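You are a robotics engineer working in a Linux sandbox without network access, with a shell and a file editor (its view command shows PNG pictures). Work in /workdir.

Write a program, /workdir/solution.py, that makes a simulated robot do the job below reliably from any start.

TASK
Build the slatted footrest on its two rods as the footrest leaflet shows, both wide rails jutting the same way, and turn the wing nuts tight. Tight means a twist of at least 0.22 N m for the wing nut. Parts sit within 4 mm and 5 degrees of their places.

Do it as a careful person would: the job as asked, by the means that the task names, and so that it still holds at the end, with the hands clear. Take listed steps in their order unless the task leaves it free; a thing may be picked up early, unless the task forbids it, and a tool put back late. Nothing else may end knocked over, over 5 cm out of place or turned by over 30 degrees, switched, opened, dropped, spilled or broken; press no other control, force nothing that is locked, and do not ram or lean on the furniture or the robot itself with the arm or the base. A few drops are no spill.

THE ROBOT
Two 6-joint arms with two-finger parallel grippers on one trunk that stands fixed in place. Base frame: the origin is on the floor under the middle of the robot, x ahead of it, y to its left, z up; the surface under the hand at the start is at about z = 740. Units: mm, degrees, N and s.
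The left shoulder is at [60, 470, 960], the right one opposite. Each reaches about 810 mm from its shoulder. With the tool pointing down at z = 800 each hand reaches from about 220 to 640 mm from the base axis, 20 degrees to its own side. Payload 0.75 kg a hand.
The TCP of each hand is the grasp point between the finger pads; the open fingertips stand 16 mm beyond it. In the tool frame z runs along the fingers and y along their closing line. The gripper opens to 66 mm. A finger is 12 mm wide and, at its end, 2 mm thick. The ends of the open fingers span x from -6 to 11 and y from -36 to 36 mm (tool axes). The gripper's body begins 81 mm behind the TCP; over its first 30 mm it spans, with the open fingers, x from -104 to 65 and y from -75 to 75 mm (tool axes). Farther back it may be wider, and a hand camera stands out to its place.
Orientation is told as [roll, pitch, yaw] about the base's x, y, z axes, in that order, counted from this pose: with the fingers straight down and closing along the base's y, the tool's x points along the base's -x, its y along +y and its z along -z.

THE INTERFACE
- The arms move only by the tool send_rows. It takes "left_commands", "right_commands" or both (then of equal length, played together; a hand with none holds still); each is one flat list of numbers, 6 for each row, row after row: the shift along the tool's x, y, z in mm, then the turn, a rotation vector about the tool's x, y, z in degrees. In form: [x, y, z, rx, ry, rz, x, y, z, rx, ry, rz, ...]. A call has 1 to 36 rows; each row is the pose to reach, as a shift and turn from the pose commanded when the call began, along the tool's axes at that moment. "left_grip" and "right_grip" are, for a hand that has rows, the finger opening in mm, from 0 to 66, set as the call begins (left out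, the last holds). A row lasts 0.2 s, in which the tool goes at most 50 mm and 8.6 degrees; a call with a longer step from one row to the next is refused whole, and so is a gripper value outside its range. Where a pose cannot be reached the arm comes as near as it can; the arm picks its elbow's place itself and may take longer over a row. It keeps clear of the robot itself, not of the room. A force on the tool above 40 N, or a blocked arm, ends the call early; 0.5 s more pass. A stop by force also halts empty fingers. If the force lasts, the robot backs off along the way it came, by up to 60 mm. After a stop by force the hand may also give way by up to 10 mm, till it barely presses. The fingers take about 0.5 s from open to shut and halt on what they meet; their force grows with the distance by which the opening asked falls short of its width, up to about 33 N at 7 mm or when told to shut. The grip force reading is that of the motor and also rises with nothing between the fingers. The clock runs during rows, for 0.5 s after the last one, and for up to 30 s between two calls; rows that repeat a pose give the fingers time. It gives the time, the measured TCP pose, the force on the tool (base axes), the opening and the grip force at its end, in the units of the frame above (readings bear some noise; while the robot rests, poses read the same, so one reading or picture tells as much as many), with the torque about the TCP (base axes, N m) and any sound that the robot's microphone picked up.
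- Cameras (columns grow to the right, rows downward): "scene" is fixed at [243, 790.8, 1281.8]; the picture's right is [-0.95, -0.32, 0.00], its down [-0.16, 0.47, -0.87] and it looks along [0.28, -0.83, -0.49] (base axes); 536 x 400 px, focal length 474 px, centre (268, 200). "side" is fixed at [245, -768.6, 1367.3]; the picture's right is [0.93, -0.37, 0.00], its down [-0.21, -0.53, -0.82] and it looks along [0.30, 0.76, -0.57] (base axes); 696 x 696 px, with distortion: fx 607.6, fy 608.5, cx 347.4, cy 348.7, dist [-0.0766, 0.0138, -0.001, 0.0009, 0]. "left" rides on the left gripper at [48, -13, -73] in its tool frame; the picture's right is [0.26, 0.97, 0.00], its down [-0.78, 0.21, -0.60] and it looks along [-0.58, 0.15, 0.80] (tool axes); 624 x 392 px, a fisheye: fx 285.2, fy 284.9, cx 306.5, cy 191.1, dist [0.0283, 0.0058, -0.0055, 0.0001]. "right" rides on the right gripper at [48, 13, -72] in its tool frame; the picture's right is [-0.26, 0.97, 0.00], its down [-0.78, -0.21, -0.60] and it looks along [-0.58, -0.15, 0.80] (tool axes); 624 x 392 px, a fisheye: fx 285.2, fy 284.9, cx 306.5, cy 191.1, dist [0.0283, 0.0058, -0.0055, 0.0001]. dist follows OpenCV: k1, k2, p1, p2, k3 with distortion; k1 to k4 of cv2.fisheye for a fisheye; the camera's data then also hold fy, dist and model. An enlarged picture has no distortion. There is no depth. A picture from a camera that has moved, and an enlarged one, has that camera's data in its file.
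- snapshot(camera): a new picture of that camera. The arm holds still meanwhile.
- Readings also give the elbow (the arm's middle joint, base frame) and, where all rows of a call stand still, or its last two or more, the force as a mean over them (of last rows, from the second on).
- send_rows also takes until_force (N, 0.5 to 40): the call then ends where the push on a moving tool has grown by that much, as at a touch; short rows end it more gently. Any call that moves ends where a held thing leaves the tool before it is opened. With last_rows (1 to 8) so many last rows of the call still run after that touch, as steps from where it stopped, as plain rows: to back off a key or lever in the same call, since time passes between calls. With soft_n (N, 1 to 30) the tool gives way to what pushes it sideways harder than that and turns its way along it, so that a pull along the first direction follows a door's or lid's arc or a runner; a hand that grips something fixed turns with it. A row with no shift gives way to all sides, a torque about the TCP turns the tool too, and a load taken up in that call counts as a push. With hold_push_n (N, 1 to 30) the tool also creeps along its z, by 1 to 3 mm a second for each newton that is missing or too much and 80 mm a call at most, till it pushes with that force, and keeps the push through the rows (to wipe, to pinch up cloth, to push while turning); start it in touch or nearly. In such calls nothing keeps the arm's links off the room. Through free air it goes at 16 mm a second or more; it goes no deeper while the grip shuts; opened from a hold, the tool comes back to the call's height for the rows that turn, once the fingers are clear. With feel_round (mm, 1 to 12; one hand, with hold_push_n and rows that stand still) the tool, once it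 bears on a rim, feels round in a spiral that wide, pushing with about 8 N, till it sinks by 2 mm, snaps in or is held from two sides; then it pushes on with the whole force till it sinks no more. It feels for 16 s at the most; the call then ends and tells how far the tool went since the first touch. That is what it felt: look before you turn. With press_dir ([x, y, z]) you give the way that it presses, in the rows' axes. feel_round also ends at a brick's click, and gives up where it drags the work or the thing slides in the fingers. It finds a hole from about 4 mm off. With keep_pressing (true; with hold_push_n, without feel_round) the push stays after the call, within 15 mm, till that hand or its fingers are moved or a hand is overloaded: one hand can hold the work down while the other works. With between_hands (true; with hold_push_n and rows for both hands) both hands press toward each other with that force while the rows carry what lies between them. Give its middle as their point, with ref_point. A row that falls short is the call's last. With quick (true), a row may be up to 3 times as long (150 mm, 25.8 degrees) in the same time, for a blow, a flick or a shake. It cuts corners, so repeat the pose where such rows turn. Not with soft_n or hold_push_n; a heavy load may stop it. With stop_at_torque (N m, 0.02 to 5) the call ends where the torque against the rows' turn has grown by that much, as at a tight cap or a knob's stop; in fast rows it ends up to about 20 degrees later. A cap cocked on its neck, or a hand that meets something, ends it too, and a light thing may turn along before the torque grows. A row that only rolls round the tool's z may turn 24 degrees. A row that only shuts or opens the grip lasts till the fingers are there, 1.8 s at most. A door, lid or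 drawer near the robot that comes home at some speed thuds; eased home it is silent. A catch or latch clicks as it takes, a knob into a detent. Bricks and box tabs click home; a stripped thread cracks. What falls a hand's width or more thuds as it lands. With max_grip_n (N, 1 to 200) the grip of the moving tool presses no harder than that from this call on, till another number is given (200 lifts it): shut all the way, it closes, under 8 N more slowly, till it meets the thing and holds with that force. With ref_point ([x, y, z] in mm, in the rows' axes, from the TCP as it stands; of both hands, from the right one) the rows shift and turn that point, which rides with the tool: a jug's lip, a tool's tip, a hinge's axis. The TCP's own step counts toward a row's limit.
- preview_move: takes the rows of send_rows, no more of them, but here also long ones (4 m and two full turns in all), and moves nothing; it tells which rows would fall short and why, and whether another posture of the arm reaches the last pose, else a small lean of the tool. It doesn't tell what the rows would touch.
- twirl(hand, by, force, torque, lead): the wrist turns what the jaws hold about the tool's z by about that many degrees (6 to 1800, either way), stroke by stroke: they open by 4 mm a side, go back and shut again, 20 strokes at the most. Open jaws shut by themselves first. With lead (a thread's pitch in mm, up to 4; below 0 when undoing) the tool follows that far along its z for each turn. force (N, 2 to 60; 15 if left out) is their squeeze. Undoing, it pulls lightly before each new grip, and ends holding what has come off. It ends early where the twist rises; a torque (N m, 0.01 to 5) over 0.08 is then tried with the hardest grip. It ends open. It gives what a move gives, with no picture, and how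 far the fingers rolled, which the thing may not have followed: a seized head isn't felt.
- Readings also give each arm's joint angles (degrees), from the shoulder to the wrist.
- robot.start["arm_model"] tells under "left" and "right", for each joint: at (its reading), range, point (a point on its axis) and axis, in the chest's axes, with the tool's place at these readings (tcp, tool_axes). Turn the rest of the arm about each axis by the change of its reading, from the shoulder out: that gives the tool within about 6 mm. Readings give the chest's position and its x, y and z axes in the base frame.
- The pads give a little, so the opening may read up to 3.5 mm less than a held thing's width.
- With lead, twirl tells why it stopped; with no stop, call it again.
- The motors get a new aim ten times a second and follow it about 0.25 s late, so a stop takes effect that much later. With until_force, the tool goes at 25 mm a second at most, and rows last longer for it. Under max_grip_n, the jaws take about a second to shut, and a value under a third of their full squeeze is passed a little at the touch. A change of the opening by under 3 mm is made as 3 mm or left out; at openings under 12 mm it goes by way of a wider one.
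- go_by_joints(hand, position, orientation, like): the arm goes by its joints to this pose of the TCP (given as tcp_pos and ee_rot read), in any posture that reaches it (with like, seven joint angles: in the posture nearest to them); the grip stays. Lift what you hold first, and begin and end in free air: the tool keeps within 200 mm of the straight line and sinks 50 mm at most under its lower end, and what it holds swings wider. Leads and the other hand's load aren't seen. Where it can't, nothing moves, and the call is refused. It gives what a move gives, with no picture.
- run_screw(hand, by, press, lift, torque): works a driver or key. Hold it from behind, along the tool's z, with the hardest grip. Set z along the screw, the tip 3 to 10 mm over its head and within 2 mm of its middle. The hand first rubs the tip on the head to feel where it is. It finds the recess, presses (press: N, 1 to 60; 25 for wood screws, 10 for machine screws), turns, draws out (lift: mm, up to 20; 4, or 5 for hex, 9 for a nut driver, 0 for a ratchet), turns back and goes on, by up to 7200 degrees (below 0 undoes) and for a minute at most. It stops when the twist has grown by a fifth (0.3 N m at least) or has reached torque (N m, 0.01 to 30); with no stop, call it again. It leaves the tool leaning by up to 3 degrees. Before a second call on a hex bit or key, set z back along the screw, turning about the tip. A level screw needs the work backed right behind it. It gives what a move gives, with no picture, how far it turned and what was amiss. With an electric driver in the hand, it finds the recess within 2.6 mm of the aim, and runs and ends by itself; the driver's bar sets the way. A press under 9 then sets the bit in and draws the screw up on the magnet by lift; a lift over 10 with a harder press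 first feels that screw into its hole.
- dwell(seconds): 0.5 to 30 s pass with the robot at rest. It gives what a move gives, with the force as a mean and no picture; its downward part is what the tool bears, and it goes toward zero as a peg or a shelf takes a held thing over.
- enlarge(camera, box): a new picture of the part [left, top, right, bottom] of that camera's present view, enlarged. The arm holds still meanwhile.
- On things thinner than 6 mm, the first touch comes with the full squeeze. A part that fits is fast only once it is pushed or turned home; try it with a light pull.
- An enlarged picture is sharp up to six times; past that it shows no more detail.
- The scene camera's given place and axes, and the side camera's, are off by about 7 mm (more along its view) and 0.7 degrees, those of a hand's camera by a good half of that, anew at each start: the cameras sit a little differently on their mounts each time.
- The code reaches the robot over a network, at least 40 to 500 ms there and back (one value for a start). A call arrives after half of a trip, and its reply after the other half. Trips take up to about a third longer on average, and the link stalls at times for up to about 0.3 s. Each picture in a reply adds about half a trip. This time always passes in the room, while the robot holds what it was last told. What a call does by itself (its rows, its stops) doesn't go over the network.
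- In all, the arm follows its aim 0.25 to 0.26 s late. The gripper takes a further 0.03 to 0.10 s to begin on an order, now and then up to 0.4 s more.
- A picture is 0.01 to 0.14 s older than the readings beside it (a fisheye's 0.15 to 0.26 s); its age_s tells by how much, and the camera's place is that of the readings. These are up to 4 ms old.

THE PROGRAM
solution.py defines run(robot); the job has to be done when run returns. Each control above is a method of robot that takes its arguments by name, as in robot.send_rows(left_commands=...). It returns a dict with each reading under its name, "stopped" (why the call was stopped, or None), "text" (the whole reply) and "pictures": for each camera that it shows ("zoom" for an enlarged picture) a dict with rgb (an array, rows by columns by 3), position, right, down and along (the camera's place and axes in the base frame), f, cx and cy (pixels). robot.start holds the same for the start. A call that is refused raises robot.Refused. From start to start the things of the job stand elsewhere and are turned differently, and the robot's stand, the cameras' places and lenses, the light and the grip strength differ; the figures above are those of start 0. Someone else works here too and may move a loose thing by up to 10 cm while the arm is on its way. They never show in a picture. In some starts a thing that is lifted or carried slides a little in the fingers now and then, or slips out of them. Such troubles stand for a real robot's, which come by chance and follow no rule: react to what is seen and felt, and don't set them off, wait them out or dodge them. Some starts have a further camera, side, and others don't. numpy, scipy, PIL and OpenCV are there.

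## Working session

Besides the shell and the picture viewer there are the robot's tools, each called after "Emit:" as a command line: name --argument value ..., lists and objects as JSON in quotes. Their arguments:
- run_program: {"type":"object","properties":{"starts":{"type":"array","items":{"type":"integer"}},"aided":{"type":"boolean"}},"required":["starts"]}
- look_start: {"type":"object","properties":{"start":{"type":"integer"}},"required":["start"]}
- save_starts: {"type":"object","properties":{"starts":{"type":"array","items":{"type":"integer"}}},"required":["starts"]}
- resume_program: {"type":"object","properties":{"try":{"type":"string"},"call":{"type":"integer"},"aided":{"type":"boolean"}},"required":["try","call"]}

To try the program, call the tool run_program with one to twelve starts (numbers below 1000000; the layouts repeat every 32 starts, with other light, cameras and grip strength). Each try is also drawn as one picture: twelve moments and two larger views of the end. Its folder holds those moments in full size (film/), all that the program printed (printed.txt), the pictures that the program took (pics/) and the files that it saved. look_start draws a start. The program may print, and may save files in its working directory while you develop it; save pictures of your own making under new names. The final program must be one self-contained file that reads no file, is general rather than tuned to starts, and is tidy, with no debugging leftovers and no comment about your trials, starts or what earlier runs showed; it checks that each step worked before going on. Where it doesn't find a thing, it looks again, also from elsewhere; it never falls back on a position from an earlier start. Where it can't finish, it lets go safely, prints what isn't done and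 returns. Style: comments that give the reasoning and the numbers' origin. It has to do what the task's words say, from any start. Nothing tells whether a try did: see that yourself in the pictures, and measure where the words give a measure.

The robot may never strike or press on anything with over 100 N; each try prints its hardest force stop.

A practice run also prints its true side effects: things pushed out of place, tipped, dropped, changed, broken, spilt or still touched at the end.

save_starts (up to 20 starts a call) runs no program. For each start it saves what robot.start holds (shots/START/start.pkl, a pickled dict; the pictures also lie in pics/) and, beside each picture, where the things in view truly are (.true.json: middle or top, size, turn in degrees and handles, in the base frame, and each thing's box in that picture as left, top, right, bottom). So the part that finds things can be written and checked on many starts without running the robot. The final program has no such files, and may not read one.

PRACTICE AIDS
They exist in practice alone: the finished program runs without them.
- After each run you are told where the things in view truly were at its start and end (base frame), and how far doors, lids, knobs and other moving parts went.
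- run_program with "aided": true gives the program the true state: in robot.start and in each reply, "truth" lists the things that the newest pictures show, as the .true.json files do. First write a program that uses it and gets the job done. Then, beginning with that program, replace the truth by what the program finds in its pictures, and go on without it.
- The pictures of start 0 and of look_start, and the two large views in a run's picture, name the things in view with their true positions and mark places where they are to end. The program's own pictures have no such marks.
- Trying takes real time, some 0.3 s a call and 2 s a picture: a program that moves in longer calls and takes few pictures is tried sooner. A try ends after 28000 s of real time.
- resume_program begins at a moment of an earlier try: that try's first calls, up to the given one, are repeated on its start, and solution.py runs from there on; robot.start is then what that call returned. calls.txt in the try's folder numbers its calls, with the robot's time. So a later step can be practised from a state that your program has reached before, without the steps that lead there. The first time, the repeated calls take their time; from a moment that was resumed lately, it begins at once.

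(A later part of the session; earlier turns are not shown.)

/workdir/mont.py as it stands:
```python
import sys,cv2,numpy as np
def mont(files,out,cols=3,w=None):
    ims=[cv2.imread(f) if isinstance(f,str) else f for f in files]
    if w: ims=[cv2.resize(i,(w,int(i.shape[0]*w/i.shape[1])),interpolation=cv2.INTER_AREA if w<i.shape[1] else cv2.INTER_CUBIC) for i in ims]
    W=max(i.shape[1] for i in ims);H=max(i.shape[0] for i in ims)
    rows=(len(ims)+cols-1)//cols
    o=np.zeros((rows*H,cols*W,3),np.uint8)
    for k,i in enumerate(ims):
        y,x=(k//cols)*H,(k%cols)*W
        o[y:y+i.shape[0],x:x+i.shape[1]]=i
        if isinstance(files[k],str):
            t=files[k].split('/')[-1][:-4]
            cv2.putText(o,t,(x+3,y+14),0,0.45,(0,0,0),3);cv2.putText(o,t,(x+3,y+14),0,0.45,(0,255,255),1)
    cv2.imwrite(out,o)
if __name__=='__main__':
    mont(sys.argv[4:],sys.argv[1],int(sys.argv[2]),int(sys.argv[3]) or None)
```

```bash
cd /workdir && cat src/g_rig.py src/h_job.py
```

```text
# ---------------------------------------------------------------------------------------------------------------
# Moving and looking
# ---------------------------------------------------------------------------------------------------------------
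class Rig:
    """Both arms with their cameras. All poses are in the calibrated frame."""

    def __init__(self, robot):
        self.robot = robot
        self.left, self.right = self.arms = [Arm(robot.start, side) for side in ("left", "right")]
        self.lenses = {arm: Lens(robot.start["pictures"][arm.side]) for arm in self.arms}

    def other(self, arm):
        return self.right if arm is self.left else self.left

    def note(self, reply):
        for arm in self.arms:
            arm.read(reply)
        return reply

    def sync(self, arm):
        """Rows count from the commanded pose, which no reading gives. An absolute aim makes it known."""
        arm.goal = arm.q.copy()
        arm.aim = arm.q + arm.bias(arm.q)[0]
        p, R = (a[0] for a in arm.chain(arm.aim)[:2])
        angles = Rotation.from_matrix(R @ TOOL_DOWN).as_euler("xyz", degrees=True)
        self.note(self.robot.go_by_joints(hand=arm.side, position=p.tolist(), orientation=angles.tolist(),
                                          like=np.insert(arm.aim, 2, 0.0).tolist()))

    def play(self, aims, grips=None, **options):
        """Sends joint aims {arm: rows of angles} as tool rows."""
        count = max(len(rows) for rows in aims.values())
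        for first in range(0, count, 36):
            call = dict(options, quick=True)
            for arm, rows in aims.items():
                part = rows[np.minimum(np.arange(first, min(first + 36, count)), len(rows) - 1)]
                p, R = arm.chain(np.r_[[arm.aim], part])[:2]
                call[arm.side + "_commands"] = np.c_[(p[1:] - p[0]) @ R[0], turn_of(R[0].T @ R[1:])].ravel().tolist()
                if grips and arm in grips and first == 0:
                    call[arm.side + "_grip"] = float(grips[arm])
                arm.aim = part[-1]
            stopped = self.note(self.robot.send_rows(**call))["stopped"]
            if stopped:
                for arm in aims:
                    self.sync(arm)
                raise Trouble(f"a move was stopped ({stopped})")

    def follow(self, paths, grips=None, shake=0, **options):
        """Runs joint paths {arm: rows}, aiming ahead by what sag and friction will take off.

        Friction leaves a joint anywhere within its breakaway angle. A dying shake of so many rows at the end
        leaves it near the middle of that band."""
        aims = {}
        for arm, path in paths.items():
            way = np.clip(np.diff(np.r_[[arm.goal], path], axis=0) / 0.1, -1, 1)
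            rows = path + arm.bias(path) + DRAG * way
            rest = path[-1] + arm.bias(path[-1])
            if shake:
                size = np.geomspace(np.array([2.0, 1.3, 2.0, 2.0, 2.0, 1.6]), 0.45, shake) * BREAKAWAY
                sign = (-1.0) ** np.arange(shake)[:, None] * np.array([1, 1, -1, 1, 1, 1])
                aims[arm] = np.r_[rows, rest + size * sign, rest]
            else:
                aims[arm] = np.r_[rows, rows[-1:], rest]
            arm.goal = path[-1]
        self.play(aims, grips, **options)

    def paths(self, plans, speed):
        """Joint rows along straight lines through {arm: poses}. Both arms pass their poses at the same moments."""
        paths = {arm: [arm.goal] for arm in plans}
        for targets in zip(*plans.values()):
            legs = [(arm, *arm.pose(paths[arm][-1]), p, R) for arm, (p, R) in zip(plans, targets)]
            count = int(max(max(np.linalg.norm(p - p0), 3 * np.linalg.norm(turn_of(R @ R0.T)))
                            for _, p0, R0, p, R in legs) / (0.2 * speed)) + 1
            for arm, p0, R0, p, R in legs:
                path, w = paths[arm], turn_of(R @ R0.T)
                path += [path[-1]] * (len(path) > 1)   # a repeated row keeps the corner from being cut
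                for s in np.arange(1, count + 1) / count:
                    path.append(arm.solve(p0 + s * (p - p0), turn(s * w) @ R0, path[-1]))
        return {arm: np.array(path[1:]) for arm, path in paths.items()}

    def move(self, plans, grips=None, speed=200.0, shake=0):
        self.follow(self.paths(plans, speed), grips, shake)

    def grip(self, grips, force=200):
        self.play({arm: arm.aim[None] for arm in grips}, grips, max_grip_n=force)

    def look(self, arm, point=None, radius=0.0):
        """The camera's whole picture, or an enlargement of what lies within the radius of a point."""
        if point is None:
            return View(arm, self.robot.snapshot(camera=arm.side)["pictures"][arm.side], self.other(arm))
        eye, axes = (a[0] for a in arm.cameras(arm.q))
        lens = self.lenses[arm]
        half = np.clip(lens.f[0] * radius / np.linalg.norm(point - eye), 40, 190)
        middle = np.clip(lens.pixels((point - eye) @ axes), half, lens.size - half)
        box = [int(edge) for edge in (*(middle - half), *(middle + half))]
        return View(arm, self.robot.enlarge(camera=arm.side, box=box)["pictures"]["zoom"], self.other(arm))


# ---------------------------------------------------------------------------------------------------------------
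# Handling the parts on the table
# ---------------------------------------------------------------------------------------------------------------
# x, y, z, azimuth, lean and roll of the left hand; the right one mirrors it. The poses cover the work area from
# above the rods, and swing every joint far enough for its offset to show.
SURVEY = [(330, 300, 1000, -20, -15, 0), (450, 330, 960, -15, -20, 0), (450, 200, 960, -35, -10, 0),
          (540, 190, 960, -30, 20, 0), (560, 200, 960, -30, 25, 75), (580, 250, 960, -25, 30, 150),
          (480, 250, 1050, -25, 0, 100), (380, 190, 960, -75, 15, 0), (420, 300, 960, 20, 10, 0),
          (480, 300, 960, -20, 0, -75), (520, 330, 960, -20, 10, -150), (330, 220, 960, -40, -10, -40)]
PARKED = (330, 380, 960, -20, 10, 0)
HOVER = 45.0   # the hand looks at a part from this height; the fingertips then pass over everything that lies flat


def mirrored(arm, x, y, z, azimuth, lean, roll):
    side = np.sign(arm.shoulder[1])
    return np.array([x, side * y, z], float), stance(side * azimuth, lean, side * roll)


def opening_for(shape):
    """Enough to clear the part by some millimetres on each side, and no more, since neighbours may lie close."""
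    return min(66.0, shape.width + (10 if shape.is_bar else 16))


class Bench(Rig):
    """The robot together with what it knows of the things on the table."""

    def __init__(self, robot):
        super().__init__(robot)
        self.base, self.rods, self.clutter = None, {}, np.zeros((0, 3))
        self.loose, self.mounted, self.loads = [], [], {}

    def survey(self, poses):
        views = []
        for pose in poses:
            self.move({arm: [mirrored(arm, *pose)] for arm in self.arms}, {arm: 12 for arm in self.arms})
            views += [self.look(arm) for arm in self.arms]
        self.move({arm: [mirrored(arm, *PARKED)] for arm in self.arms})
        return views

    def find_all(self, views):
        found = find_base(views)
        if found is None:
            raise Trouble("the rail with the two rods was not found")
        self.base, self.rods = found[0], dict(zip(self.arms, found[1]))
        self.loose = find_loose(views, self.base)

    def get_bearings(self):
        """Calibrates the arms and finds everything."""
        for arm in self.arms:
            self.sync(arm)
        views = self.survey(SURVEY)
        sightings = matched_features(views)
        calibrate(views, self.arms, sightings, (80, 40, 20, 10, 5, 3, 2, 2))
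        self.find_all(views)
        points, miss = calibrate(views, self.arms, with_landmarks(sightings, views, self.parts()), (5, 3, 2))
        self.find_all(views)
        # Whatever else stands up from the table, the leaflet above all, is known only by its features.
        foreign = distance([s for part in self.parts() for s in part.solids()], points) > 15
        self.clutter = points[foreign & (points[:, 2] > TABLE + 6)]

    def parts(self, but=None):
        return [part for part in (self.base, *self.rods.values(), *self.loose, *self.mounted) if part is not but]

    def obstacles(self, but=None):
        return np.concatenate([STAND, self.clutter, *(part.outline() for part in self.parts(but))])

    def covers(self, but=None):
        return [s for part in self.parts(but) for s in part.solids()]

    def travel(self, arm, pose, opening=None, shake=0):
        """Up, across and down. Takes the shortest way that leaves 30 mm of room, so loads are carried low."""
        start, obstacles = arm.pose(arm.goal), self.obstacles()
        load = self.loads[arm].solids() if arm in self.loads else ()
        middle = (start[0] + pose[0]) / 2
        outward = turn([0, 0, azimuth_of(middle - arm.shoulder) - facing(pose[1])]) @ pose[1]
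        vias = [[]] + [[(np.array([x, y, middle[2]]), R)] for x in (middle[0], 400, 340)
                       for y, R in ((middle[1], outward), (start[0][1], start[1]))]
        lowest = max(start[0][2], pose[0][2])
        routes = []
        for height, via in itertools.product([lowest, *np.arange(lowest + 35, 990, 35)], vias):
            route = [start] + [raised(corner, height - corner[0][2]) for corner in (start, *via, pose)] + [pose]
            route = [b for a, b in zip(route, route[1:]) if np.linalg.norm(b[0] - a[0]) > 2 or b is pose]
            routes.append((len(between([start] + route, 10)) + (height - lowest) / 5 * bool(load), route))
        best, best_cost = None, np.inf
        for cost, route in sorted(routes, key=lambda entry: entry[0]):
            if cost >= best_cost:
                break
            rooms = [clearance(arm, [step], max(arm.gap, opening or 0), obstacles, load)
                     for step in between([start] + route, 20)]
            cost += (np.clip(30 - np.array(rooms), 0, None) ** 2).sum() / 20
            if cost < best_cost and min(rooms) > 2:
                path = self.paths({arm: route}, 200)
                if arm.allows(path[arm]):
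                    best, best_cost = path, cost
        if best is None:
            raise Trouble(f"no free way for the {arm.side} arm")
        self.follow(best, opening and {arm: opening}, shake)

    def park(self, arm):
        self.travel(arm, mirrored(arm, *PARKED))

    def plan_grips(self, arms, part, lean=0):
        """Poses {arm: pose} for taking the part, and their cost; infinite where there is no room."""
        obstacles, poses, total = self.obstacles(part), {}, 0.0
        for arm in arms:
            choices = (grip_choices(arm, part, lean) if len(arms) == 1
                       else end_grip_choices(part, part.hole_near(arm.shoulder)))
            poses[arm], cost = best_grip(arm, choices, opening_for(part.shape), obstacles)
            total += cost
        return poses, total

    def look_before_gripping(self, arm, part, pose):
        """The part as the hand's own camera finds it; measured so, the calibration's errors drop out."""
        shape = part.shape
        pivot = part.hole_near(pose[0] + 40 * heading(facing(pose[1]))) + (12 if shape is NUT else LAYER) * UP
        view = self.look(arm) if shape.is_bar else self.look(arm, part.at(pivot), 45)
        fit = Fit(view, part, [5, 5, 2, 0, 0, {NUT: 4, SPACER: 0}.get(shape, 1)], pivot, covers=self.covers(part))
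        # A bar that was pushed along itself still fits with its long edges; only its hole tells.
        hole = Fit(view, fit.part, [0.5, 0.5, 0.5, 0, 0, 0], pivot, 8) if shape.is_bar else fit
        log('hover', shape.name, fit.support, hole.support, fit.point - part.at(pivot), view, fit.part)
        if min(fit.support, hole.support + 0.2 * shape.is_bar) < shape.least_support:
            raise Trouble(f"the {shape.name} is not where it was seen")
        return fit.part

    def pick(self, arms, part, lean=0):
        poses, cost = self.plan_grips(arms, part, lean)
        if cost == np.inf:
            raise Trouble(f"no room for the fingers round the {part.shape.name}")
        for arm in arms:
            self.travel(arm, raised(poses[arm], HOVER), opening_for(part.shape))
        seen = {arm: self.look_before_gripping(arm, part, poses[arm]) for arm in arms}
        for arm, (p, R) in poses.items():
            change = seen[arm].R @ part.R.T
            poses[arm] = seen[arm].p + change @ (p - part.p), change @ R
        self.move({arm: [raised(pose, 30)] for arm, pose in poses.items()}, shake=8)
        self.move({arm: [pose] for arm, pose in poses.items()}, speed=40)
        log('down', [arm.pose()[0] - poses[arm][0] for arm in arms])
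        self.grip({arm: 0 for arm in arms})
        log('shut', [(arm.gap, arm.pose()[0] - poses[arm][0]) for arm in arms])
        for arm in arms:
            if not -5 < arm.gap - part.shape.width < 2:   # the pads give by up to 3.5 mm
                raise Trouble(f"the jaws shut to {arm.gap} mm on the {part.shape.name}")
            self.loads[arm] = seen[arm].seen_from(*arm.pose())
            self.loads[arm].p[1] *= part.shape.is_bar   # the jaws have drawn a small part to their middle
        self.loose.remove(part)
        self.move({arm: [raised(pose, HOVER)] for arm, pose in poses.items()}, speed=80)
        for arm in arms:
            self.check_load(arm)

    def check_load(self, arm):
        """Measures how the part sits in the hand."""
        load = self.loads[arm]
        p, R = arm.pose()
        pivot = (np.array([0, 0, 5.0]) - load.p) @ load.R * (1, 0, 0) * load.shape.is_bar + 10 * UP
        view = self.look(arm) if load.shape.is_bar else self.look(arm, load.carried(p, R).at(pivot), 40)
        pose = view.tools[arm]
        twist = {NUT: 6, SPACER: 0}.get(load.shape, 2)
        fit = Fit(view, load.carried(*pose), [3, 3, 3, 3, 3, twist], pivot)
        if fit.support < load.shape.least_support + 0.1:   # it may have slid or swung between the pads
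            swung = [load.carried(-PAD, np.eye(3)).carried(PAD, turn([0, angle, 0])) for angle in range(-24, 25, 8)]
            fit = max([fit] + [Fit(view, part.carried(*pose), [8, 8, 10, 4, 4, twist], pivot) for part in swung],
                      key=lambda fit: fit.support)
        log('load', load.shape.name, fit.support, fit.point - load.carried(*pose).at(pivot),
            turn_of(fit.part.R @ load.carried(*pose).R.T), 'up', fit.part.R[:, 2], view, fit.part)
        if fit.support < load.shape.least_support - 0.1:
            raise Trouble(f"the {load.shape.name} does not sit in the {arm.side} hand as it should")
        self.loads[arm] = fit.part.seen_from(*pose)

    def holding(self, arm, part):
        """The pose in which the hand has its load where the given part is."""
        R = part.R @ self.loads[arm].R.T
        return part.p - R @ self.loads[arm].p, R

    def free_spot(self, arm, takers, lean):
        """Where to lay the load so that the takers can get it: near the middle, between the robot and the rail."""
        load, obstacles = self.loads[arm], self.obstacles()
        shape = load.shape
        if shape is SPACER:
            yaws = [azimuth_of([380, 0, 0] - arm.shoulder) - facing(load.R.T)]
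        else:
            yaws = [self.base.yaw] if shape is RAIL else [self.base.yaw + flip - 90 * (shape is NUT) for flip in (0, 180)]
        spots = [Part(shape, [x, y, TABLE], yaw)
                 for x in range(290, 471, 15) for y in range(-120, 81, 20) for yaw in yaws]

        def twist(spot):
            p, R = self.holding(arm, spot)
            return abs(wrap(facing(R) - azimuth_of(p - arm.shoulder)))

        for spot in sorted(spots, key=lambda spot: np.hypot(spot.p[0] - 400, spot.p[1]) + twist(spot) / 2):
            if (twist(spot) < 160 and distance(spot.solids(), obstacles).min() > 25
                    and best_grip(arm, [(0, self.holding(arm, spot))], opening_for(shape), obstacles)[1] < 8
                    and self.plan_grips(takers, spot, lean)[1] < 25):
                return spot
        raise Trouble(f"no free spot for the {shape.name}")

    def lay_down(self, arm, spot):
        self.travel(arm, raised(self.holding(arm, spot), HOVER - 10))
        self.check_load(arm)
        pose = self.holding(arm, spot)
        self.move({arm: [raised(pose, -3)]}, speed=40)   # a little deeper, so that the table is sure to bear it
        part = self.loads.pop(arm).carried(*arm.pose())
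        log('laid', part.p - spot.p, part.R[:, 2])
        self.loose.append(Part(part.shape, [*part.p[:2], TABLE], part.yaw))
        self.grip({arm: opening_for(part.shape)})
        self.move({arm: [raised(pose, HOVER)]}, speed=100)
        return self.loose[-1]
```

```bash
cd /workdir && cat src/i_thread.py dev.py mk.sh lib.py /tmp/r4.py
```

```text
# ---------------------------------------------------------------------------------------------------------------
# Putting parts on the rods
# ---------------------------------------------------------------------------------------------------------------
SIGHTING_HEIGHT = 30.0   # from here the hand's camera sees the rod below the part that it holds


class Job(Bench):
    def hole(self, arm):
        """The lower end of the load's hole next to the hand, in the hand's frame."""
        return self.loads[arm].at(self.loads[arm].hole_near(np.zeros(3)))

    def over_rod(self, arm, height):
        """The pose in which the load is upright, with its hole that high above the tip of the arm's own rod."""
        load, tip = self.loads[arm], self.rods[arm].p
        if load.shape.is_bar:
            yaw = self.base.yaw + 180 * (abs(wrap(load.carried(*arm.pose()).yaw - self.base.yaw)) > 90)
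        else:
            yaw = azimuth_of(tip - arm.shoulder) - facing(load.R.T)
        R = turn([0, 0, yaw]) @ load.R.T
        return tip + height * UP - R @ self.hole(arm), R

    def gap_to_rod(self, arm):
        """From the rod's tip to the load's hole."""
        p, R = arm.pose()
        return p + R @ self.hole(arm) - self.rods[arm].p

    def sight_rods(self, arms):
        """Finds the rods' tips from two places. The same cameras see the loads, so their errors drop out."""
        across = self.over_rod(arms[0], 0)[1][:, 1]
        fits = {arm: [] for arm in arms}
        step = 80 if len(arms) == 2 else 55   # far enough for the load to leave the tip in view
        for aside in (-step * np.sign(across[0]) * across, np.zeros(3)):
            poses = {arm: self.over_rod(arm, SIGHTING_HEIGHT) for arm in arms}
            self.move({arm: [(p + aside, R)] for arm, (p, R) in poses.items()}, speed=120, shake=6)
            for arm in arms:
                self.check_load(arm)
                view = self.look(arm, self.rods[arm].p - 20 * UP, 35)
                covers = self.loads[arm].carried(*view.tools[arm]).solids(1.0) + self.covers(self.rods[arm])
                fit = Fit(view, self.rods[arm], [4, 4, 3, 0, 0, 0], covers=covers)
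                log('rod', fit.support, fit.point - self.rods[arm].p, np.sqrt(np.diag(fit.spread))[:3], view, fit.part)
                fits[arm].append(fit)
        for arm in arms:
            if min(fit.support for fit in fits[arm]) < 0.45:
                raise Trouble(f"the {arm.side} rod is not where it was")
            # The rod's apparent width is a poor measure of its distance, so little is believed along each ray.
            rays = [unit(fit.point - fit.view.eye) for fit in fits[arm]]
            spreads = [fit.spread[:3, :3] + 0.02 * np.eye(3) + 25 * np.outer(ray, ray) for fit, ray in zip(fits[arm], rays)]
            tip = weighted_mean([fit.point for fit in fits[arm]], spreads)
            log('tip', tip, tip - self.rods[arm].p, [tip - fit.point for fit in fits[arm]])
            self.rods[arm].p = tip
        if len(arms) == 2:
            # Along a bar the two cameras face each other and err opposite ways. Holes and rods are equally far
            # apart, so the mean is right for both, and the arms don't pull against each other.
            along = self.base.R[:, 0]
            misfit = (self.gap_to_rod(arms[0]) - self.gap_to_rod(arms[1])) @ along * along / 2
            self.rods[arms[0]].p, self.rods[arms[1]].p = self.rods[arms[0]].p + misfit, self.rods[arms[1]].p - misfit

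    def plunge(self, arms, depth):
        """Lowers by the shoulders alone. Friction holds the other joints, so the holes stay where they were set."""
        paths = {}
        for arm in arms:
            lever = np.linalg.norm((self.rods[arm].p - arm.shoulder)[:2])
            angles = np.linspace(0, np.degrees((self.gap_to_rod(arm)[2] + depth) / lever), 8)[1:]
            arm.goal = arm.q.copy()
            paths[arm] = arm.q + angles[:, None] * np.eye(6)[1]
        self.follow(paths)

    def line_up(self, arms, waiting, tolerance):
        """Sets the holes just above the waiting arms' rods. Each try scatters by 0.8 mm; their mean miss is aimed off."""
        misses, aim_off = [], np.zeros((len(arms), 3))
        for _ in range(8):
            heights = np.array([4 if arm in waiting else -8 for arm in arms])
            poses = [self.over_rod(arm, height) for arm, height in zip(arms, heights)]
            self.move({arm: [(p + off, R)] for arm, (p, R), off in zip(arms, poses, aim_off)}, speed=60, shake=12)
            gaps = np.array([self.gap_to_rod(arm) for arm in arms])
            log('set', *gaps)
            if all(np.linalg.norm(gap[:2]) < tolerance for arm, gap in zip(arms, gaps) if arm in waiting):
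                return
            misses.append(gaps - heights[:, None] * UP - aim_off)
            aim_off = -np.sum(misses, 0) / (len(misses) + 1)

    def thread(self, arms):
        """Gets the rods into the load's holes. The chamfer of a rod catches a hole from 2 mm off."""
        for _ in range(4):
            self.sight_rods(arms)
            waiting = list(arms)
            for _ in range(2):
                self.line_up(arms, waiting, 0.7 if self.loads[arms[0]].shape is NUT else 1.2)
                self.plunge(waiting, 10)
                for arm in arms:
                    self.check_load(arm)
                log('plunged', [self.gap_to_rod(arm) for arm in arms])
                waiting = [arm for arm in arms if self.gap_to_rod(arm)[2] > -3.5]
                if not waiting:
                    return
                self.move({arm: [self.over_rod(arm, 8 if arm in waiting else -8)] for arm in arms}, speed=60)
            self.move({arm: [self.over_rod(arm, SIGHTING_HEIGHT)] for arm in arms}, speed=60)
        raise Trouble(f"the {self.loads[arms[0]].shape.name} did not go on")

    def top_of(self, arm):
        """The height of the stack on this arm's rod."""
        rod = self.rods[arm].p
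        layers = [part for part in self.mounted if np.linalg.norm((part.at(part.hole_near(rod)) - rod)[:2]) < 30]
        return self.base.p[2] + LAYER * (1 + len(layers))

    def carry_to_rods(self, arms):
        poses = {arm: self.over_rod(arm, SIGHTING_HEIGHT) for arm in arms}
        if len(arms) == 1:
            self.travel(arms[0], poses[arms[0]])
        else:
            here = {arm: arm.pose(arm.goal) for arm in arms}
            self.move({arm: [raised(here[arm], p[2] - here[arm][0][2]), (p - 80 * heading(0), R)]
                       for arm, (p, R) in poses.items()}, speed=120)

    def slide_down(self, arms):
        """Takes the load down the rods until it rests or the hand nears a rod's tip, and lets go."""
        shape = self.loads[arms[0]].shape
        seat = max(self.top_of(arm) - self.rods[arm].p[2] for arm in arms) - 2
        obstacles = np.concatenate([rod.outline() for rod in self.rods.values()])
        for height in np.arange(seat, -10, 4):
            if all(clearance(arm, [self.over_rod(arm, height)], shape.width, obstacles) > 8 for arm in arms):
                break
        self.move({arm: [self.over_rod(arm, height)] for arm in arms}, speed=40)
        log('slid', height, seat, [self.gap_to_rod(arm) for arm in arms], [arm.force for arm in arms])
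        above = {arm: self.over_rod(arm, 15) for arm in arms}
        part = self.loads[arms[0]].carried(*above[arms[0]])
        part.p[2] = self.top_of(arms[0])
        self.loads.clear()
        self.grip({arm: min(66, shape.width + 16) for arm in arms})
        self.move({arm: [pose] for arm, pose in above.items()}, speed=100)
        return part

    def look_at_stack(self, arm, point, radius):
        """A picture from where the whole of the arm's rod shows."""
        outward = azimuth_of(self.rods[arm].p - arm.shoulder)
        self.travel(arm, (self.rods[arm].p - 80 * heading(outward) + 45 * UP, stance(outward, 10)))
        return self.look(arm, point, radius)

    def check_mounted(self, arms, part):
        for arm in arms:
            pivot = part.hole_near(self.rods[arm].p) + LAYER * UP
            view = self.look_at_stack(arm, part.at(pivot), 55)
            fit = Fit(view, part, [2, 2, 3, 0, 0, 0], pivot, 55, self.covers())
            log('mounted', fit.support, fit.point - part.at(pivot), view, fit.part)
            if fit.support < 0.6 or abs(fit.point[2] - part.at(pivot)[2]) > 4:
                raise Trouble(f"the {part.shape.name} is not down on the {arm.side} rod")
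        self.mounted.append(part)

    def fetch(self, shape, arms):
        """Gets a part of this kind into these hands; through a spot between the arms where they can't reach it."""
        lean = {SPACER: 30, NUT: 6 if arms == [self.left] else 15}.get(shape, 22)
        parts = [part for part in self.loose if part.shape is shape]
        if not parts:
            raise Trouble(f"no {shape.name} was found")
        giver = self.right if shape.is_bar else self.left
        costs = {part: self.plan_grips([giver], part, lean)[1] for part in parts}
        # Spacers close to the rail go first: the growing stack would bar the way to them.
        part = min(parts, key=lambda part: (costs[part] == np.inf, costs[part] if shape is not SPACER else
                                            distance(self.base.solids(), part.p) - costs[part]))
        if arms != [giver]:
            self.pick([giver], part, 6 if shape is NUT else lean)
            part = self.lay_down(giver, self.free_spot(giver, arms, lean))
            if giver not in arms:
                self.park(giver)
        self.pick(arms, part, lean)

    def mount(self, shape, arms):
        self.fetch(shape, arms)
        self.carry_to_rods(arms)
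        self.thread(arms)
        self.check_mounted(arms, self.slide_down(arms))
        for arm in arms:
            self.park(arm)
#!/bin/bash
cd /workdir; cat src/[a-y]_*.py src/dev.py - > solution.py
import glob
exec(compile(''.join(open(f).read() for f in sorted(glob.glob('/workdir/src/[a-y]_*.py'))+['/workdir/src/dev.py']),'lib_all','exec'))
import sys
from mont import mont
def run(robot):
    m=Job(Robot(robot)); L,R=m.arms
    m.get_bearings(); checkpoint(m,'survey')
    try:
        for k,bar in enumerate((SLAT,SLAT,RAIL)):
            m.mount(SPACER,[L]); m.mount(SPACER,[R]); checkpoint(m,'sp%d'%k)
            m.mount(bar,[L,R]); checkpoint(m,'bar%d'%k)
    except Trouble as t: print('Trouble',t); log('Trouble',str(t))cat: dev.py: No such file or directory
```

```bash
cd /workdir && cat src/a_base.py src/b_arm.py src/c_view.py
```

```text
import copy
import itertools

import cv2
import numpy as np
from scipy import ndimage, sparse
from scipy.optimize import least_squares
from scipy.spatial.transform import Rotation

UP = np.array([0.0, 0.0, 1.0])
TOOL_DOWN = np.diag([-1.0, 1.0, -1.0])   # the tool's axes at orientation [0, 0, 0]
TABLE = 740.0                            # the surface's height, as the task gives it
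WORK_AREA = np.array([[230, -470], [880, 470]])   # the part of the table between the shoulders that is searched


class Trouble(Exception):
    """A step did not work; the text says what was seen."""


def turn(rotvec):
    """Rotation matrices from rotation vectors in degrees."""
    return Rotation.from_rotvec(rotvec, degrees=True).as_matrix()


def turn_of(matrix):
    """Rotation vectors in degrees from rotation matrices."""
    return Rotation.from_matrix(matrix).as_rotvec(degrees=True)


def heading(azimuth):
    return np.array([np.cos(np.radians(azimuth)), np.sin(np.radians(azimuth)), 0.0])


def azimuth_of(v):
    return np.degrees(np.arctan2(v[1], v[0]))


def wrap(angle, period=360.0):
    return (angle + period / 2) % period - period / 2


def unit(v):
    return v / np.linalg.norm(v, axis=-1, keepdims=True)


def stance(azimuth, lean, roll=0.0):
    """Tool axes with the fingers leaning from straight down toward the azimuth, then rolled about themselves.

    Without roll the jaws close level, across the azimuth, and the hand's camera is on the lower side."""
    return turn([0, 0, azimuth]) @ turn([0, -lean, 0]) @ TOOL_DOWN @ turn([0, 0, roll])


def skew(v):
    out = np.zeros(v.shape + (3,))
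    out[..., 2, 1], out[..., 0, 2], out[..., 1, 0] = v[..., 0], v[..., 1], v[..., 2]
    return out - np.swapaxes(out, -1, -2)


def within(points, area):
    return ((points[..., :2] > area[0]) & (points[..., :2] < area[1])).all(-1)


# ---------------------------------------------------------------------------------------------------------------
# The arms
# ---------------------------------------------------------------------------------------------------------------
JOINTS = [0, 1, 3, 4, 5, 6]   # the third of the seven listed joints is a dummy with no range
DRAG = np.array([0.15, 0.8, 0.4, 0.15, 0.2, 0.3])
BREAKAWAY = np.array([0.33, 1.5, 0.55, 0.33, 0.35, 0.6])
SAG = np.array([0.0, 0.165, 0.17, 0.0, 0.0, 0.0])


class Arm:
    def __init__(self, start, side):
        model = start["arm_model"][side]
        chest, axes = np.array(start["chest position"]), np.array(start["chest axes"])
        self.side = side
        self.at = np.array(model["at"])[JOINTS]
        self.limits = np.array(model["range"])[JOINTS]
        self.points = np.array(model["point"])[JOINTS] @ axes + chest
        self.axes = unit(np.array(model["axis"])[JOINTS] @ axes)
        self.tcp0 = np.array(model["tcp"]) @ axes + chest
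        self.tool0 = Rotation.from_matrix((np.array(model["tool_axes"]) @ axes).T).as_matrix()
        self.shoulder = self.points[1]
        self.hand_length = np.linalg.norm(self.tcp0 - self.points[4])
        picture = start["pictures"][side]
        self.eye = self.tool0.T @ (picture["position"] - self.tcp0)
        self.eye_axes = self.tool0.T @ camera_axes(picture)
        self.errors = np.zeros(15)
        self.read(start)
        self.aim = self.q.copy()
        self.goal = self.q.copy()

    def chain(self, q):
        q = np.atleast_2d(q)
        R, t = np.tile(np.eye(3), (len(q), 1, 1)), np.zeros((len(q), 3))
        axes, points = [], []
        for axis, point, angle in zip(self.axes, self.points, np.radians(q - self.at).T):
            axes.append(R @ axis)
            points.append(R @ point + t)
            K = skew(axis)
            R = R @ (np.eye(3) + np.sin(angle)[:, None, None] * K + (1 - np.cos(angle))[:, None, None] * (K @ K))
            t = points[-1] - R @ point
        return R @ self.tcp0 + t, R @ self.tool0, np.stack(axes, 1), np.stack(points, 1)

    def jacobian(self, q):
        p, R, axes, points = (a[0] for a in self.chain(q))
        return p, R, np.r_[np.radians(np.cross(axes, p - points).T), axes.T]

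    def fit_joints(self, p, R, seed):
        q = np.array(seed, float)
        for _ in range(40):
            p_now, R_now, J = self.jacobian(q)
            step = np.linalg.solve(J.T @ J + 1e-4 * np.eye(6), J.T @ np.r_[p - p_now, turn_of(R @ R_now.T)])
            q += step * min(1.0, 10 / (np.abs(step).max() + 1e-9))
            if np.abs(step).max() < 1e-3:
                break
        return q

    def true_poses(self, q, errors):
        p, R = self.chain(q + errors[:6])[:2]
        tilt = turn([*errors[13:], 0])
        return p @ tilt.T + errors[12] * UP, tilt @ R

    def pose(self, q=None):
        return tuple(a[0] for a in self.true_poses(self.q if q is None else q, self.errors))

    def solve(self, p, R, seed):
        """Joint angles for a pose, or for the nearest one that doesn't stretch the arm straight."""
        back = turn([*self.errors[13:], 0]).T
        p, R = back @ (p - self.errors[12] * UP), back @ R
        wrist = p - self.hand_length * R[:, 2] - self.shoulder
        p = p - unit(wrist) * max(0.0, np.linalg.norm(wrist) - 602)
        return self.fit_joints(p, R, seed + self.errors[:6]) - self.errors[:6]

    def allows(self, q):
        return ((q > self.limits[:, 0]) & (q < self.limits[:, 1])).all()

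    def cameras(self, q, errors=None):
        errors = self.errors if errors is None else errors
        p, R = self.true_poses(q, errors)
        return p + R @ (self.eye + errors[6:9]), R @ turn(errors[9:12]) @ self.eye_axes

    def joints_of(self, picture):
        R = camera_axes(picture) @ self.eye_axes.T
        return self.fit_joints(picture["position"] - R @ self.eye, R, self.q)

    def read(self, reply):
        q = np.array(reply[self.side + "_joint angles"])[JOINTS]
        p, R, J = self.jacobian(q)
        told = Rotation.from_euler("xyz", reply[self.side + "_ee_rot"], degrees=True).as_matrix() @ TOOL_DOWN
        miss = np.r_[reply[self.side + "_tcp_pos"] - p, turn_of(told @ R.T)]
        self.q = q + np.linalg.solve(J.T @ J + np.eye(6), J.T @ miss)
        self.gap = reply[self.side + "_finger_gap"]
        self.squeeze = reply[self.side + "_grip_force"]
        self.force = np.array(reply.get(self.side + "_mean force", reply[self.side + "_wrist_force"]))
        self.torque = np.array(reply[self.side + "_torque"])

    def weight(self, q):
        p, R, axes, points = self.chain(q)
        middles = [0.3 * points[:, 1] + 0.7 * points[:, 2], (points[:, 2] + points[:, 3]) / 2,
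                   (points[:, 3] + points[:, 4]) / 2, (points[:, 4] + points[:, 5]) / 2, p - 100 * R[:, :, 2]]
        torques = np.zeros((len(p), 6))
        for link, (mass, middle) in enumerate(zip((0.8, 0.32, 0.41, 0.12, 0.6), middles), 2):
            lever = (middle[:, None] - points[:, :link]) / 1000
            torques[:, :link] += (np.cross(lever, -9.81 * mass * UP) * axes[:, :link]).sum(2)
        return torques

    def bias(self, q):
        return -SAG * self.weight(q)


def camera_axes(picture):
    return Rotation.from_matrix(np.c_[picture["right"], picture["down"], picture["along"]]).as_matrix()


# ---------------------------------------------------------------------------------------------------------------
# Convex solids, as rows [normal, offset] of the planes that bound them. They tell what hides what in a picture,
# and how near a hand comes to the things around it.
# ---------------------------------------------------------------------------------------------------------------
def solid(*planes):
    planes = np.array(planes, float)
    return planes / np.linalg.norm(planes[:, :3], axis=1, keepdims=True)


def block(low, high):
    return np.c_[np.r_[np.eye(3), -np.eye(3)], np.r_[high, np.negative(low)]]


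def drum(radius, bottom, top):
    sides = [[*heading(a), radius * np.cos(np.pi / 16)] for a in np.arange(16) * 22.5]
    return solid([0, 0, 1, top], [0, 0, -1, -bottom], *sides)


def moved(planes, p, R, swell=0.0):
    normals = planes[:, :3] @ R.T
    return np.c_[normals, planes[:, 3] + normals @ p + swell]


def distance(solids, points):
    """How far each point lies outside the nearest solid; a little too short near edges."""
    return np.min([(points @ s[:, :3].T - s[:, 3]).max(-1) for s in solids], 0)


def hidden(solids, eye, points):
    out = np.zeros(points.shape[:-1], bool)
    for s in solids:
        rate = (points - eye) @ s[:, :3].T
        crossing = (s[:, 3] - s[:, :3] @ eye) / np.where(rate == 0, 1e-9, rate)
        out |= np.where(rate < 0, crossing, 0).max(-1) < np.where(rate >= 0, crossing, 1).min(-1).clip(None, 1)
    return out


def finger_solids(gap):
    """In the tool's frame. A finger is a wedge: 10 by 2 mm at its tip, 58 by 27 mm at 50 mm behind the TCP."""
    return [solid([0, -side, 0, -gap / 2], [0, side, 0.39, gap / 2 + 9], [1, 0, 0.3, 13], [-1, 0, 0.42, 9],
                  [0, 0, 1, 17], [0, 0, -1, 76], [1, 0, 0, 30], [-1, 0, 0, 35]) for side in (1, -1)]


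# Behind the fingers: their slide, the camera, the motor, the wrist, and the housing opposite the camera.
HAND_SOLIDS = [block([-35, -75, -102], [30, 75, -76]), block([30, -27, -100], [66, 27, -70]),
               block([-38, -20, -135], [22, 20, -102]), block([-26, -26, -215], [24, 26, -135]),
               block([-115, -21, -142], [-60, 21, -93])]


# ---------------------------------------------------------------------------------------------------------------
# Pictures
# ---------------------------------------------------------------------------------------------------------------
class Lens:
    """The fisheye of a hand's camera, or the plain pinhole of an enlarged picture."""

    def __init__(self, picture):
        self.f = np.array([picture["f"], picture.get("fy", picture["f"])])
        self.centre = np.array([picture["cx"], picture["cy"]])
        self.size = np.array(picture["rgb"].shape[1::-1])
        self.bend = [*picture["dist"][::-1], 1] if picture.get("model") == "fisheye" else None

    def pixels(self, rays):
        if self.bend is None:
            return self.centre + self.f * rays[..., :2] / np.maximum(rays[..., 2:], 1e-6)
        off = np.linalg.norm(rays[..., :2], axis=-1, keepdims=True) + 1e-9
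        angle = np.arctan2(off, rays[..., 2:])
        return self.centre + self.f * rays[..., :2] * angle * np.polyval(self.bend, angle ** 2) / off

    def rays(self, pixels):
        """Only for the fisheye."""
        flat = (pixels - self.centre) / self.f
        angle = off = np.linalg.norm(flat, axis=-1, keepdims=True) + 1e-9
        for _ in range(8):
            angle = off / np.polyval(self.bend, angle ** 2)
        return np.c_[flat / off * np.sin(angle), np.cos(angle)]


class View:
    """A picture of a hand's camera, placed by the arm's joints and its calibration."""

    def __init__(self, arm, picture, other):
        self.arm, self.rgb, self.lens = arm, picture["rgb"], Lens(picture)
        self.q = arm.joints_of(picture)
        self.hands = [(arm, self.q, arm.gap), (other, other.q, other.gap)]
        self.locate()

    def locate(self):
        self.eye, self.axes = (a[0] for a in self.arm.cameras(self.q))
        self.tools = {arm: arm.pose(q) for arm, q, _ in self.hands}
        self.fingers = [moved(s, *self.tools[arm], 1.0) for arm, _, gap in self.hands for s in finger_solids(gap)]
        self.fingers += [moved(s, *self.tools[self.hands[1][0]], 3.0) for s in HAND_SOLIDS]

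    def pixels(self, points):
        return self.lens.pixels((points - self.eye) @ self.axes)

    def sees(self, points):
        uv = self.pixels(points)
        lit = unit(points - self.eye) @ self.axes[:, 2] > 0.5   # the fisheye is black beyond 60 degrees
        return lit & ((uv > 2) & (uv < self.lens.size - 3)).all(-1) & ~hidden(self.fingers, self.eye, points)

    def colours(self, points, blur=0.0):
        """The picture's colours at a two-dimensional array of points; blur is in pixels."""
        image = self.rgb.astype(np.float32)
        if blur > 0.3:
            image = cv2.GaussianBlur(image, (0, 0), blur)
        uv = self.pixels(points).clip(-1e4, 1e4).astype(np.float32)
        return cv2.remap(image, uv, None, cv2.INTER_LINEAR, borderMode=cv2.BORDER_REPLICATE)


# ---------------------------------------------------------------------------------------------------------------
# Calibration. The read joint angles are off by constant amounts and each camera sits askew on its mount. Both show
# when the same specks of the table are seen from many postures: only with the right corrections do the rays meet.
# ---------------------------------------------------------------------------------------------------------------
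# Expected sizes: six joint offsets (degrees), the camera's shift (mm) and its turn (degrees) for each arm, and for
# both arms together the stand's height (mm) and tilt (degrees).
ARM_ERRORS, STAND_ERRORS = [1.5, 0.7, 0.7, 3, 3, 3, 4, 4, 4, 0.5, 0.5, 0.5], [5, 0.4, 0.4]


def matched_features(views):
    """The sightings of all specks and printed marks that show in at least three pictures."""
    sift = cv2.SIFT_create(1500, contrastThreshold=0.006, enable_precise_upscale=True)
    rays, marks = [], []
    for view in views:
        keys, words = sift.detectAndCompute(cv2.cvtColor(view.rgb, cv2.COLOR_RGB2GRAY), None)
        ray = view.lens.rays(np.array([k.pt for k in keys]))
        keep = (np.array([k.size for k in keys]) < 10) & view.sees(view.eye + 200 * ray @ view.axes.T)
        rays.append(ray[keep])
        marks.append(np.sqrt(words[keep] / words[keep].sum(1, keepdims=True)))
    first = np.cumsum([0] + [len(r) for r in rays])
    links = []
    for i, j in itertools.combinations(range(len(views)), 2):
        unlike = 1 - marks[i] @ marks[j].T
        a, b = np.arange(len(unlike)), unlike.argmin(1)
        best, mutual = unlike[a, b], unlike.argmin(0)[b] == a
        unlike[a, b] = 1
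        a = a[mutual & (best < 0.75 ** 2 * unlike.min(1))]
        if len(a) >= 12:
            flat = [r[:, :2] / r[:, 2:] for r in (rays[i][a], rays[j][b[a]])]
            fitting = cv2.findEssentialMat(*flat, np.eye(3), cv2.RANSAC, 0.999, 0.004)[1]
            if fitting is not None and fitting.sum() >= 12:
                links.append(np.c_[first[i] + a, first[j] + b[a]][fitting.ravel() > 0])
    links = np.concatenate(links)
    graph = sparse.coo_matrix((np.ones(len(links)), links.T), (first[-1], first[-1]))
    feature = sparse.csgraph.connected_components(graph, directed=False)[1]
    view_of = np.repeat(np.arange(len(views)), np.diff(first))
    sightings = np.bincount(feature)
    in_views = np.bincount(np.unique(np.c_[feature, view_of], axis=0)[:, 0])
    keep = ((sightings >= 3) & (sightings == in_views))[feature]
    return (view_of[keep], np.unique(feature[keep], return_inverse=True)[1], np.concatenate(rays)[keep],
            np.full(keep.sum(), np.nan))


def calibrate(views, arms, sightings, tolerances):
    """Sets the arms' errors so that the rays meet. Returns the features' places and the rays' median miss in degrees.

    sightings: for each ray its view, its feature, its direction, and the feature's height (NaN where unknown).
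    Rays that miss by more than the tolerance (mrad) are weighed down, more strictly at each step."""
    view_of, feature, rays, heights = sightings
    per_feature = sparse.csr_matrix((np.ones(len(rays)), (feature, np.arange(len(rays)))))
    level = per_feature @ np.nan_to_num(heights) / np.bincount(feature)
    on_level = (level > 0) / 0.3   # known heights hold to about 0.3 mm
    mine = [np.array([view.arm is arm for view in views]) for arm in arms]
    joints = np.array([view.q for view in views])
    trust, reach = np.ones(len(rays)), np.full(len(rays), 400.0)
    sizes = np.array([*ARM_ERRORS, *ARM_ERRORS, *STAND_ERRORS])
    noise = 0.001   # radians: a quarter of a pixel

    def errors_of(x):
        return np.r_[(x * sizes)[:12], (x * sizes)[24:]], (x * sizes)[12:]

    def meet(x):
        eyes, axes = np.zeros((len(views), 3)), np.zeros((len(views), 3, 3))
        for arm, own, errors in zip(arms, mine, errors_of(x)):
            eyes[own], axes[own] = arm.cameras(joints[own], errors)
        eyes, ways = eyes[view_of], np.einsum("nij,nj->ni", axes[view_of], rays)
        A = (np.eye(3) - ways[:, :, None] * ways[:, None]) * (trust / reach / noise)[:, None, None] ** 2
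        N = (per_feature @ A.reshape(-1, 9)).reshape(-1, 3, 3) + 1e-9 * np.eye(3)
        b = per_feature @ np.einsum("nij,nj->ni", A, eyes)
        sharpness = np.linalg.det(N)
        N[:, 2, 2] += on_level ** 2
        b[:, 2] += on_level ** 2 * level
        points = np.linalg.solve(N, b[..., None])[..., 0]
        return points, points[feature] - eyes, ways, sharpness

    def misses(x):
        points, sight, ways, _ = meet(x)
        return np.r_[((unit(sight) - ways) * trust[:, None] / noise).ravel(), on_level * (points[:, 2] - level), x]

    x = np.r_[arms[0].errors[:12], arms[1].errors] / sizes
    for tolerance in tolerances:
        for _ in range(3):
            points, sight, ways, sharpness = meet(x)
            miss = np.linalg.norm(unit(sight) - ways, axis=1)
            reach[:] = np.linalg.norm(sight, axis=1).clip(100, None)
            trust[:] = 1 / np.hypot(1, miss / noise / tolerance)
        x = least_squares(misses, x, max_nfev=3).x
    for arm, errors in zip(arms, errors_of(x)):
        arm.errors = errors
    for view in views:
        view.locate()
    sure = (per_feature @ (miss < 3 * noise) >= 4) & (sharpness > 1)
    return points[sure], np.degrees(np.median(miss))
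```

```bash
cd /workdir && cat src/dev.py; cat t11.py; tail -n 30 solution.py; ls; ls runs | tail -n 20
```

```text
import pickle,os,time,json,glob
np.set_printoptions(precision=2,suppress=True,linewidth=200)
def V(*a): return np.array(a,float)
def START(): return int(os.getcwd().split('start')[-1])
def rep(arm,tag=''):
    p,R=arm.pose(); g,Rg=arm.pose(arm.goal)
    print(tag,arm.side,p.round(1),'err',(p-g).round(1),turn_of(R@Rg.T).round(1),'gap',arm.gap,arm.squeeze,'F',arm.force,'T',arm.torque)
def true_parts(s):
    th={}
    for f in glob.glob(f'/workdir/shots/{s%32}/pics/*.true.json'):
        for t in json.load(open(f))['things']: th[(t['name'],tuple(t['centre']))]=t
    out=[]
    for t in th.values():
        sh={'round spacer':SPACER,'wing nut':NUT,'footrest slat':SLAT,'wide beech rail':RAIL}.get(t['name'])
        if sh: out.append(Part(sh,t['centre'][:2]+[740],t['yaw']+(180 if sh is RAIL else 0)))
    return out
class Pk(pickle.Pickler):
    def persistent_id(s,o):
        if type(o) is Shape: return ('shape',o.name)
        if type(o).__name__=='Robot': return ('robot',)
        if isinstance(o,type) and globals().get(o.__name__) is o and o.__module__ in('<run_path>','lib','__main__','builtins') and hasattr(o,'__dict__') and o.__name__ in('Arm','View','Lens','Part','Rig','Job','Bench'): return ('class',o.__name__)
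class Up(pickle.Unpickler):
    robot=None
    def persistent_load(s,i):
        if i[0]=='shape': return {x.name:x for x in(SPACER,NUT,SLAT,RAIL,ROD)}[i[1]]
        return s.robot if i[0]=='robot' else globals()[i[1]]
def dump(o,f): 
    with open(f,'wb') as h: Pk(h).dump(o)
def undump(f,robot=None):
    u=Up(open(f,'rb')); u.robot=robot; return u.load()
def overlay(view,parts,k=1,cols=((0,255,255),(255,0,255),(255,255,0),(0,255,0)),text=''):
    im=cv2.resize(view.rgb[...,::-1],None,fx=k,fy=k,interpolation=cv2.INTER_CUBIC)
    for p,c in zip(parts,itertools.cycle(cols)):
        pts,_=p.shape.edges((view.eye-p.p)@p.R); pts=p.at(pts); ok=view.sees(pts)&~hidden(p.solids(-.3),view.eye,pts)
        for u in (view.pixels(pts[ok])+.5)*k-.5: cv2.circle(im,(int(u[0]*16),int(u[1]*16)),24,c,-1,cv2.LINE_AA,4)
    cv2.putText(im,text,(5,im.shape[0]-8),0,.7,(0,0,0),4); cv2.putText(im,text,(5,im.shape[0]-8),0,.7,(255,255,255),1)
    return im
CALLS=[0]; TRUTH=[None]; NLOG=[0]; CLOCK=[0]
class Robot:
    def __init__(s,r): s.r=r; s.start=r.start; s.Refused=r.Refused
    def __getattr__(s,n):
        f=getattr(s.r,n)
        def g(**k):
            o=f(**k); CALLS[0]+=1
            if o.get('truth'): TRUTH[0]=o['truth']
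            if 'clock' in o: CLOCK[0]=o['clock']
            return o
        return g
def log(tag,*a):
    view=[x for x in a if isinstance(x,View)]; parts=[x for x in a if isinstance(x,Part)]
    t=' '.join(('%.2f'%x if isinstance(x,float) else str(x).replace('array','')) for x in a if not isinstance(x,(View,Part)))
    with open('log.txt','a') as f: print(CALLS[0],'%.0fs'%CLOCK[0],tag,t,file=f)
    if view: cv2.imwrite('L%04d_%s.jpg'%(CALLS[0],tag),overlay(view[0],parts,text=tag+' '+t[:40]))
def checkpoint(job,name):
    dump((job,CALLS[0]),'ck_%s.pkl'%name); log('CHECKPOINT',name)
def restore(robot,run,name):
    job,CALLS[0]=undump(glob.glob(f'/workdir/runs/{run}_start{START()}/ck_{name}.pkl')[0],robot); return job
def become(job,cls):
    job.__class__=cls; return job
def tr(name,near):
    c=[t for t in TRUTH[0] or [] if t['name']==name]
    return min(c,key=lambda t:np.linalg.norm(V(*t['centre'])-near)) if c else None
def keep_views(cls):
    old=cls.survey
    def survey(self,poses):
        v=old(self,poses); dump((self,v),'views_%04d.pkl'%CALLS[0]); return v
    cls.survey=survey
from lib import *
def pic(f):
    d=json.load(open(f[:-4]+'.json')); d={k:(np.array(v) if isinstance(v,list) else v) for k,v in d.items()}; d['rgb']=cv2.imread(f)[...,::-1].copy(); return d
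m,_=undump('runs/022_start0/ck_nuts.pkl'); fs=sorted(glob.glob('runs/022_start0/pics/*.png'))
out=[]
for f,a in ((fs[-1],m.left),(fs[-3],m.right)):
    a.q=a.at.copy(); a.gap=14.8; v=View(a,pic(f),m.other(a)); p,R=v.tools[a]
    im=overlay(v,[]); 
    for side in (1,-1):
      for x,z,c in ((8,17,0),(-2,17,0),(13,0,1),(-9,0,1),(19,-20,2),(-17,-20,2)):
        u=v.pixels(p+R@V(x,side*8,z)); cv2.circle(im,tuple(int(k) for k in u),4,[(0,255,255),(0,255,0),(255,0,255)][c],-1)
    out.append(im); print(a.errors[6:12],m.loads[a].p)
mont(out,'v/a.png',2)
            o=f(**k); CALLS[0]+=1
            if o.get('truth'): TRUTH[0]=o['truth']
            if 'clock' in o: CLOCK[0]=o['clock']
            return o
        return g
def log(tag,*a):
    view=[x for x in a if isinstance(x,View)]; parts=[x for x in a if isinstance(x,Part)]
    t=' '.join(('%.2f'%x if isinstance(x,float) else str(x).replace('array','')) for x in a if not isinstance(x,(View,Part)))
    with open('log.txt','a') as f: print(CALLS[0],'%.0fs'%CLOCK[0],tag,t,file=f)
    if view: cv2.imwrite('L%04d_%s.jpg'%(CALLS[0],tag),overlay(view[0],parts,text=tag+' '+t[:40]))
def checkpoint(job,name):
    dump((job,CALLS[0]),'ck_%s.pkl'%name); log('CHECKPOINT',name)
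def restore(robot,run,name):
    job,CALLS[0]=undump(glob.glob(f'/workdir/runs/{run}_start{START()}/ck_{name}.pkl')[0],robot); return job
def become(job,cls):
    job.__class__=cls; return job
def tr(name,near):
    c=[t for t in TRUTH[0] or [] if t['name']==name]
    return min(c,key=lambda t:np.linalg.norm(V(*t['centre'])-near)) if c else None
def keep_views(cls):
    old=cls.survey
    def survey(self,poses):
        v=old(self,poses); dump((self,v),'views_%04d.pkl'%CALLS[0]); return v
    cls.survey=survey
def run(robot):
    m=restore(Robot(robot),'021','sp2'); L,R=m.arms
    try:
        m.mount(RAIL,[L,R]); checkpoint(m,'bar2')
        m.fetch(NUT,[R]); m.fetch(NUT,[L]); m.park(L); checkpoint(m,'nuts')
    except Trouble as t: print('Trouble',t); log('Trouble',str(t))
ba.py
ba0.pkl
ba1.pkl
ba2.pkl
fit2.py
fit3.py
fitm.py
geo.py
grid.py
lay.py
lib.py
mk.sh
mont.py
pics
runs
shots
solution.py
src
start0
t1.py
t10.py
t11.py
t2.py
t3.py
t4.py
t5.py
t6.py
t7.py
t8.py
t9.py
t_cal.py
t_plan.py
t_sv.py
tab.py
v
017_start12
017_start13
017_start20
017_start26
017_start28
017_start4
017_start9
018_start0
018_start13
018_start4
018_start9
019_start13
020_start0
021_start0
021_start1
021_start12
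021_start13
021_start2
021_start9
022_start0
```

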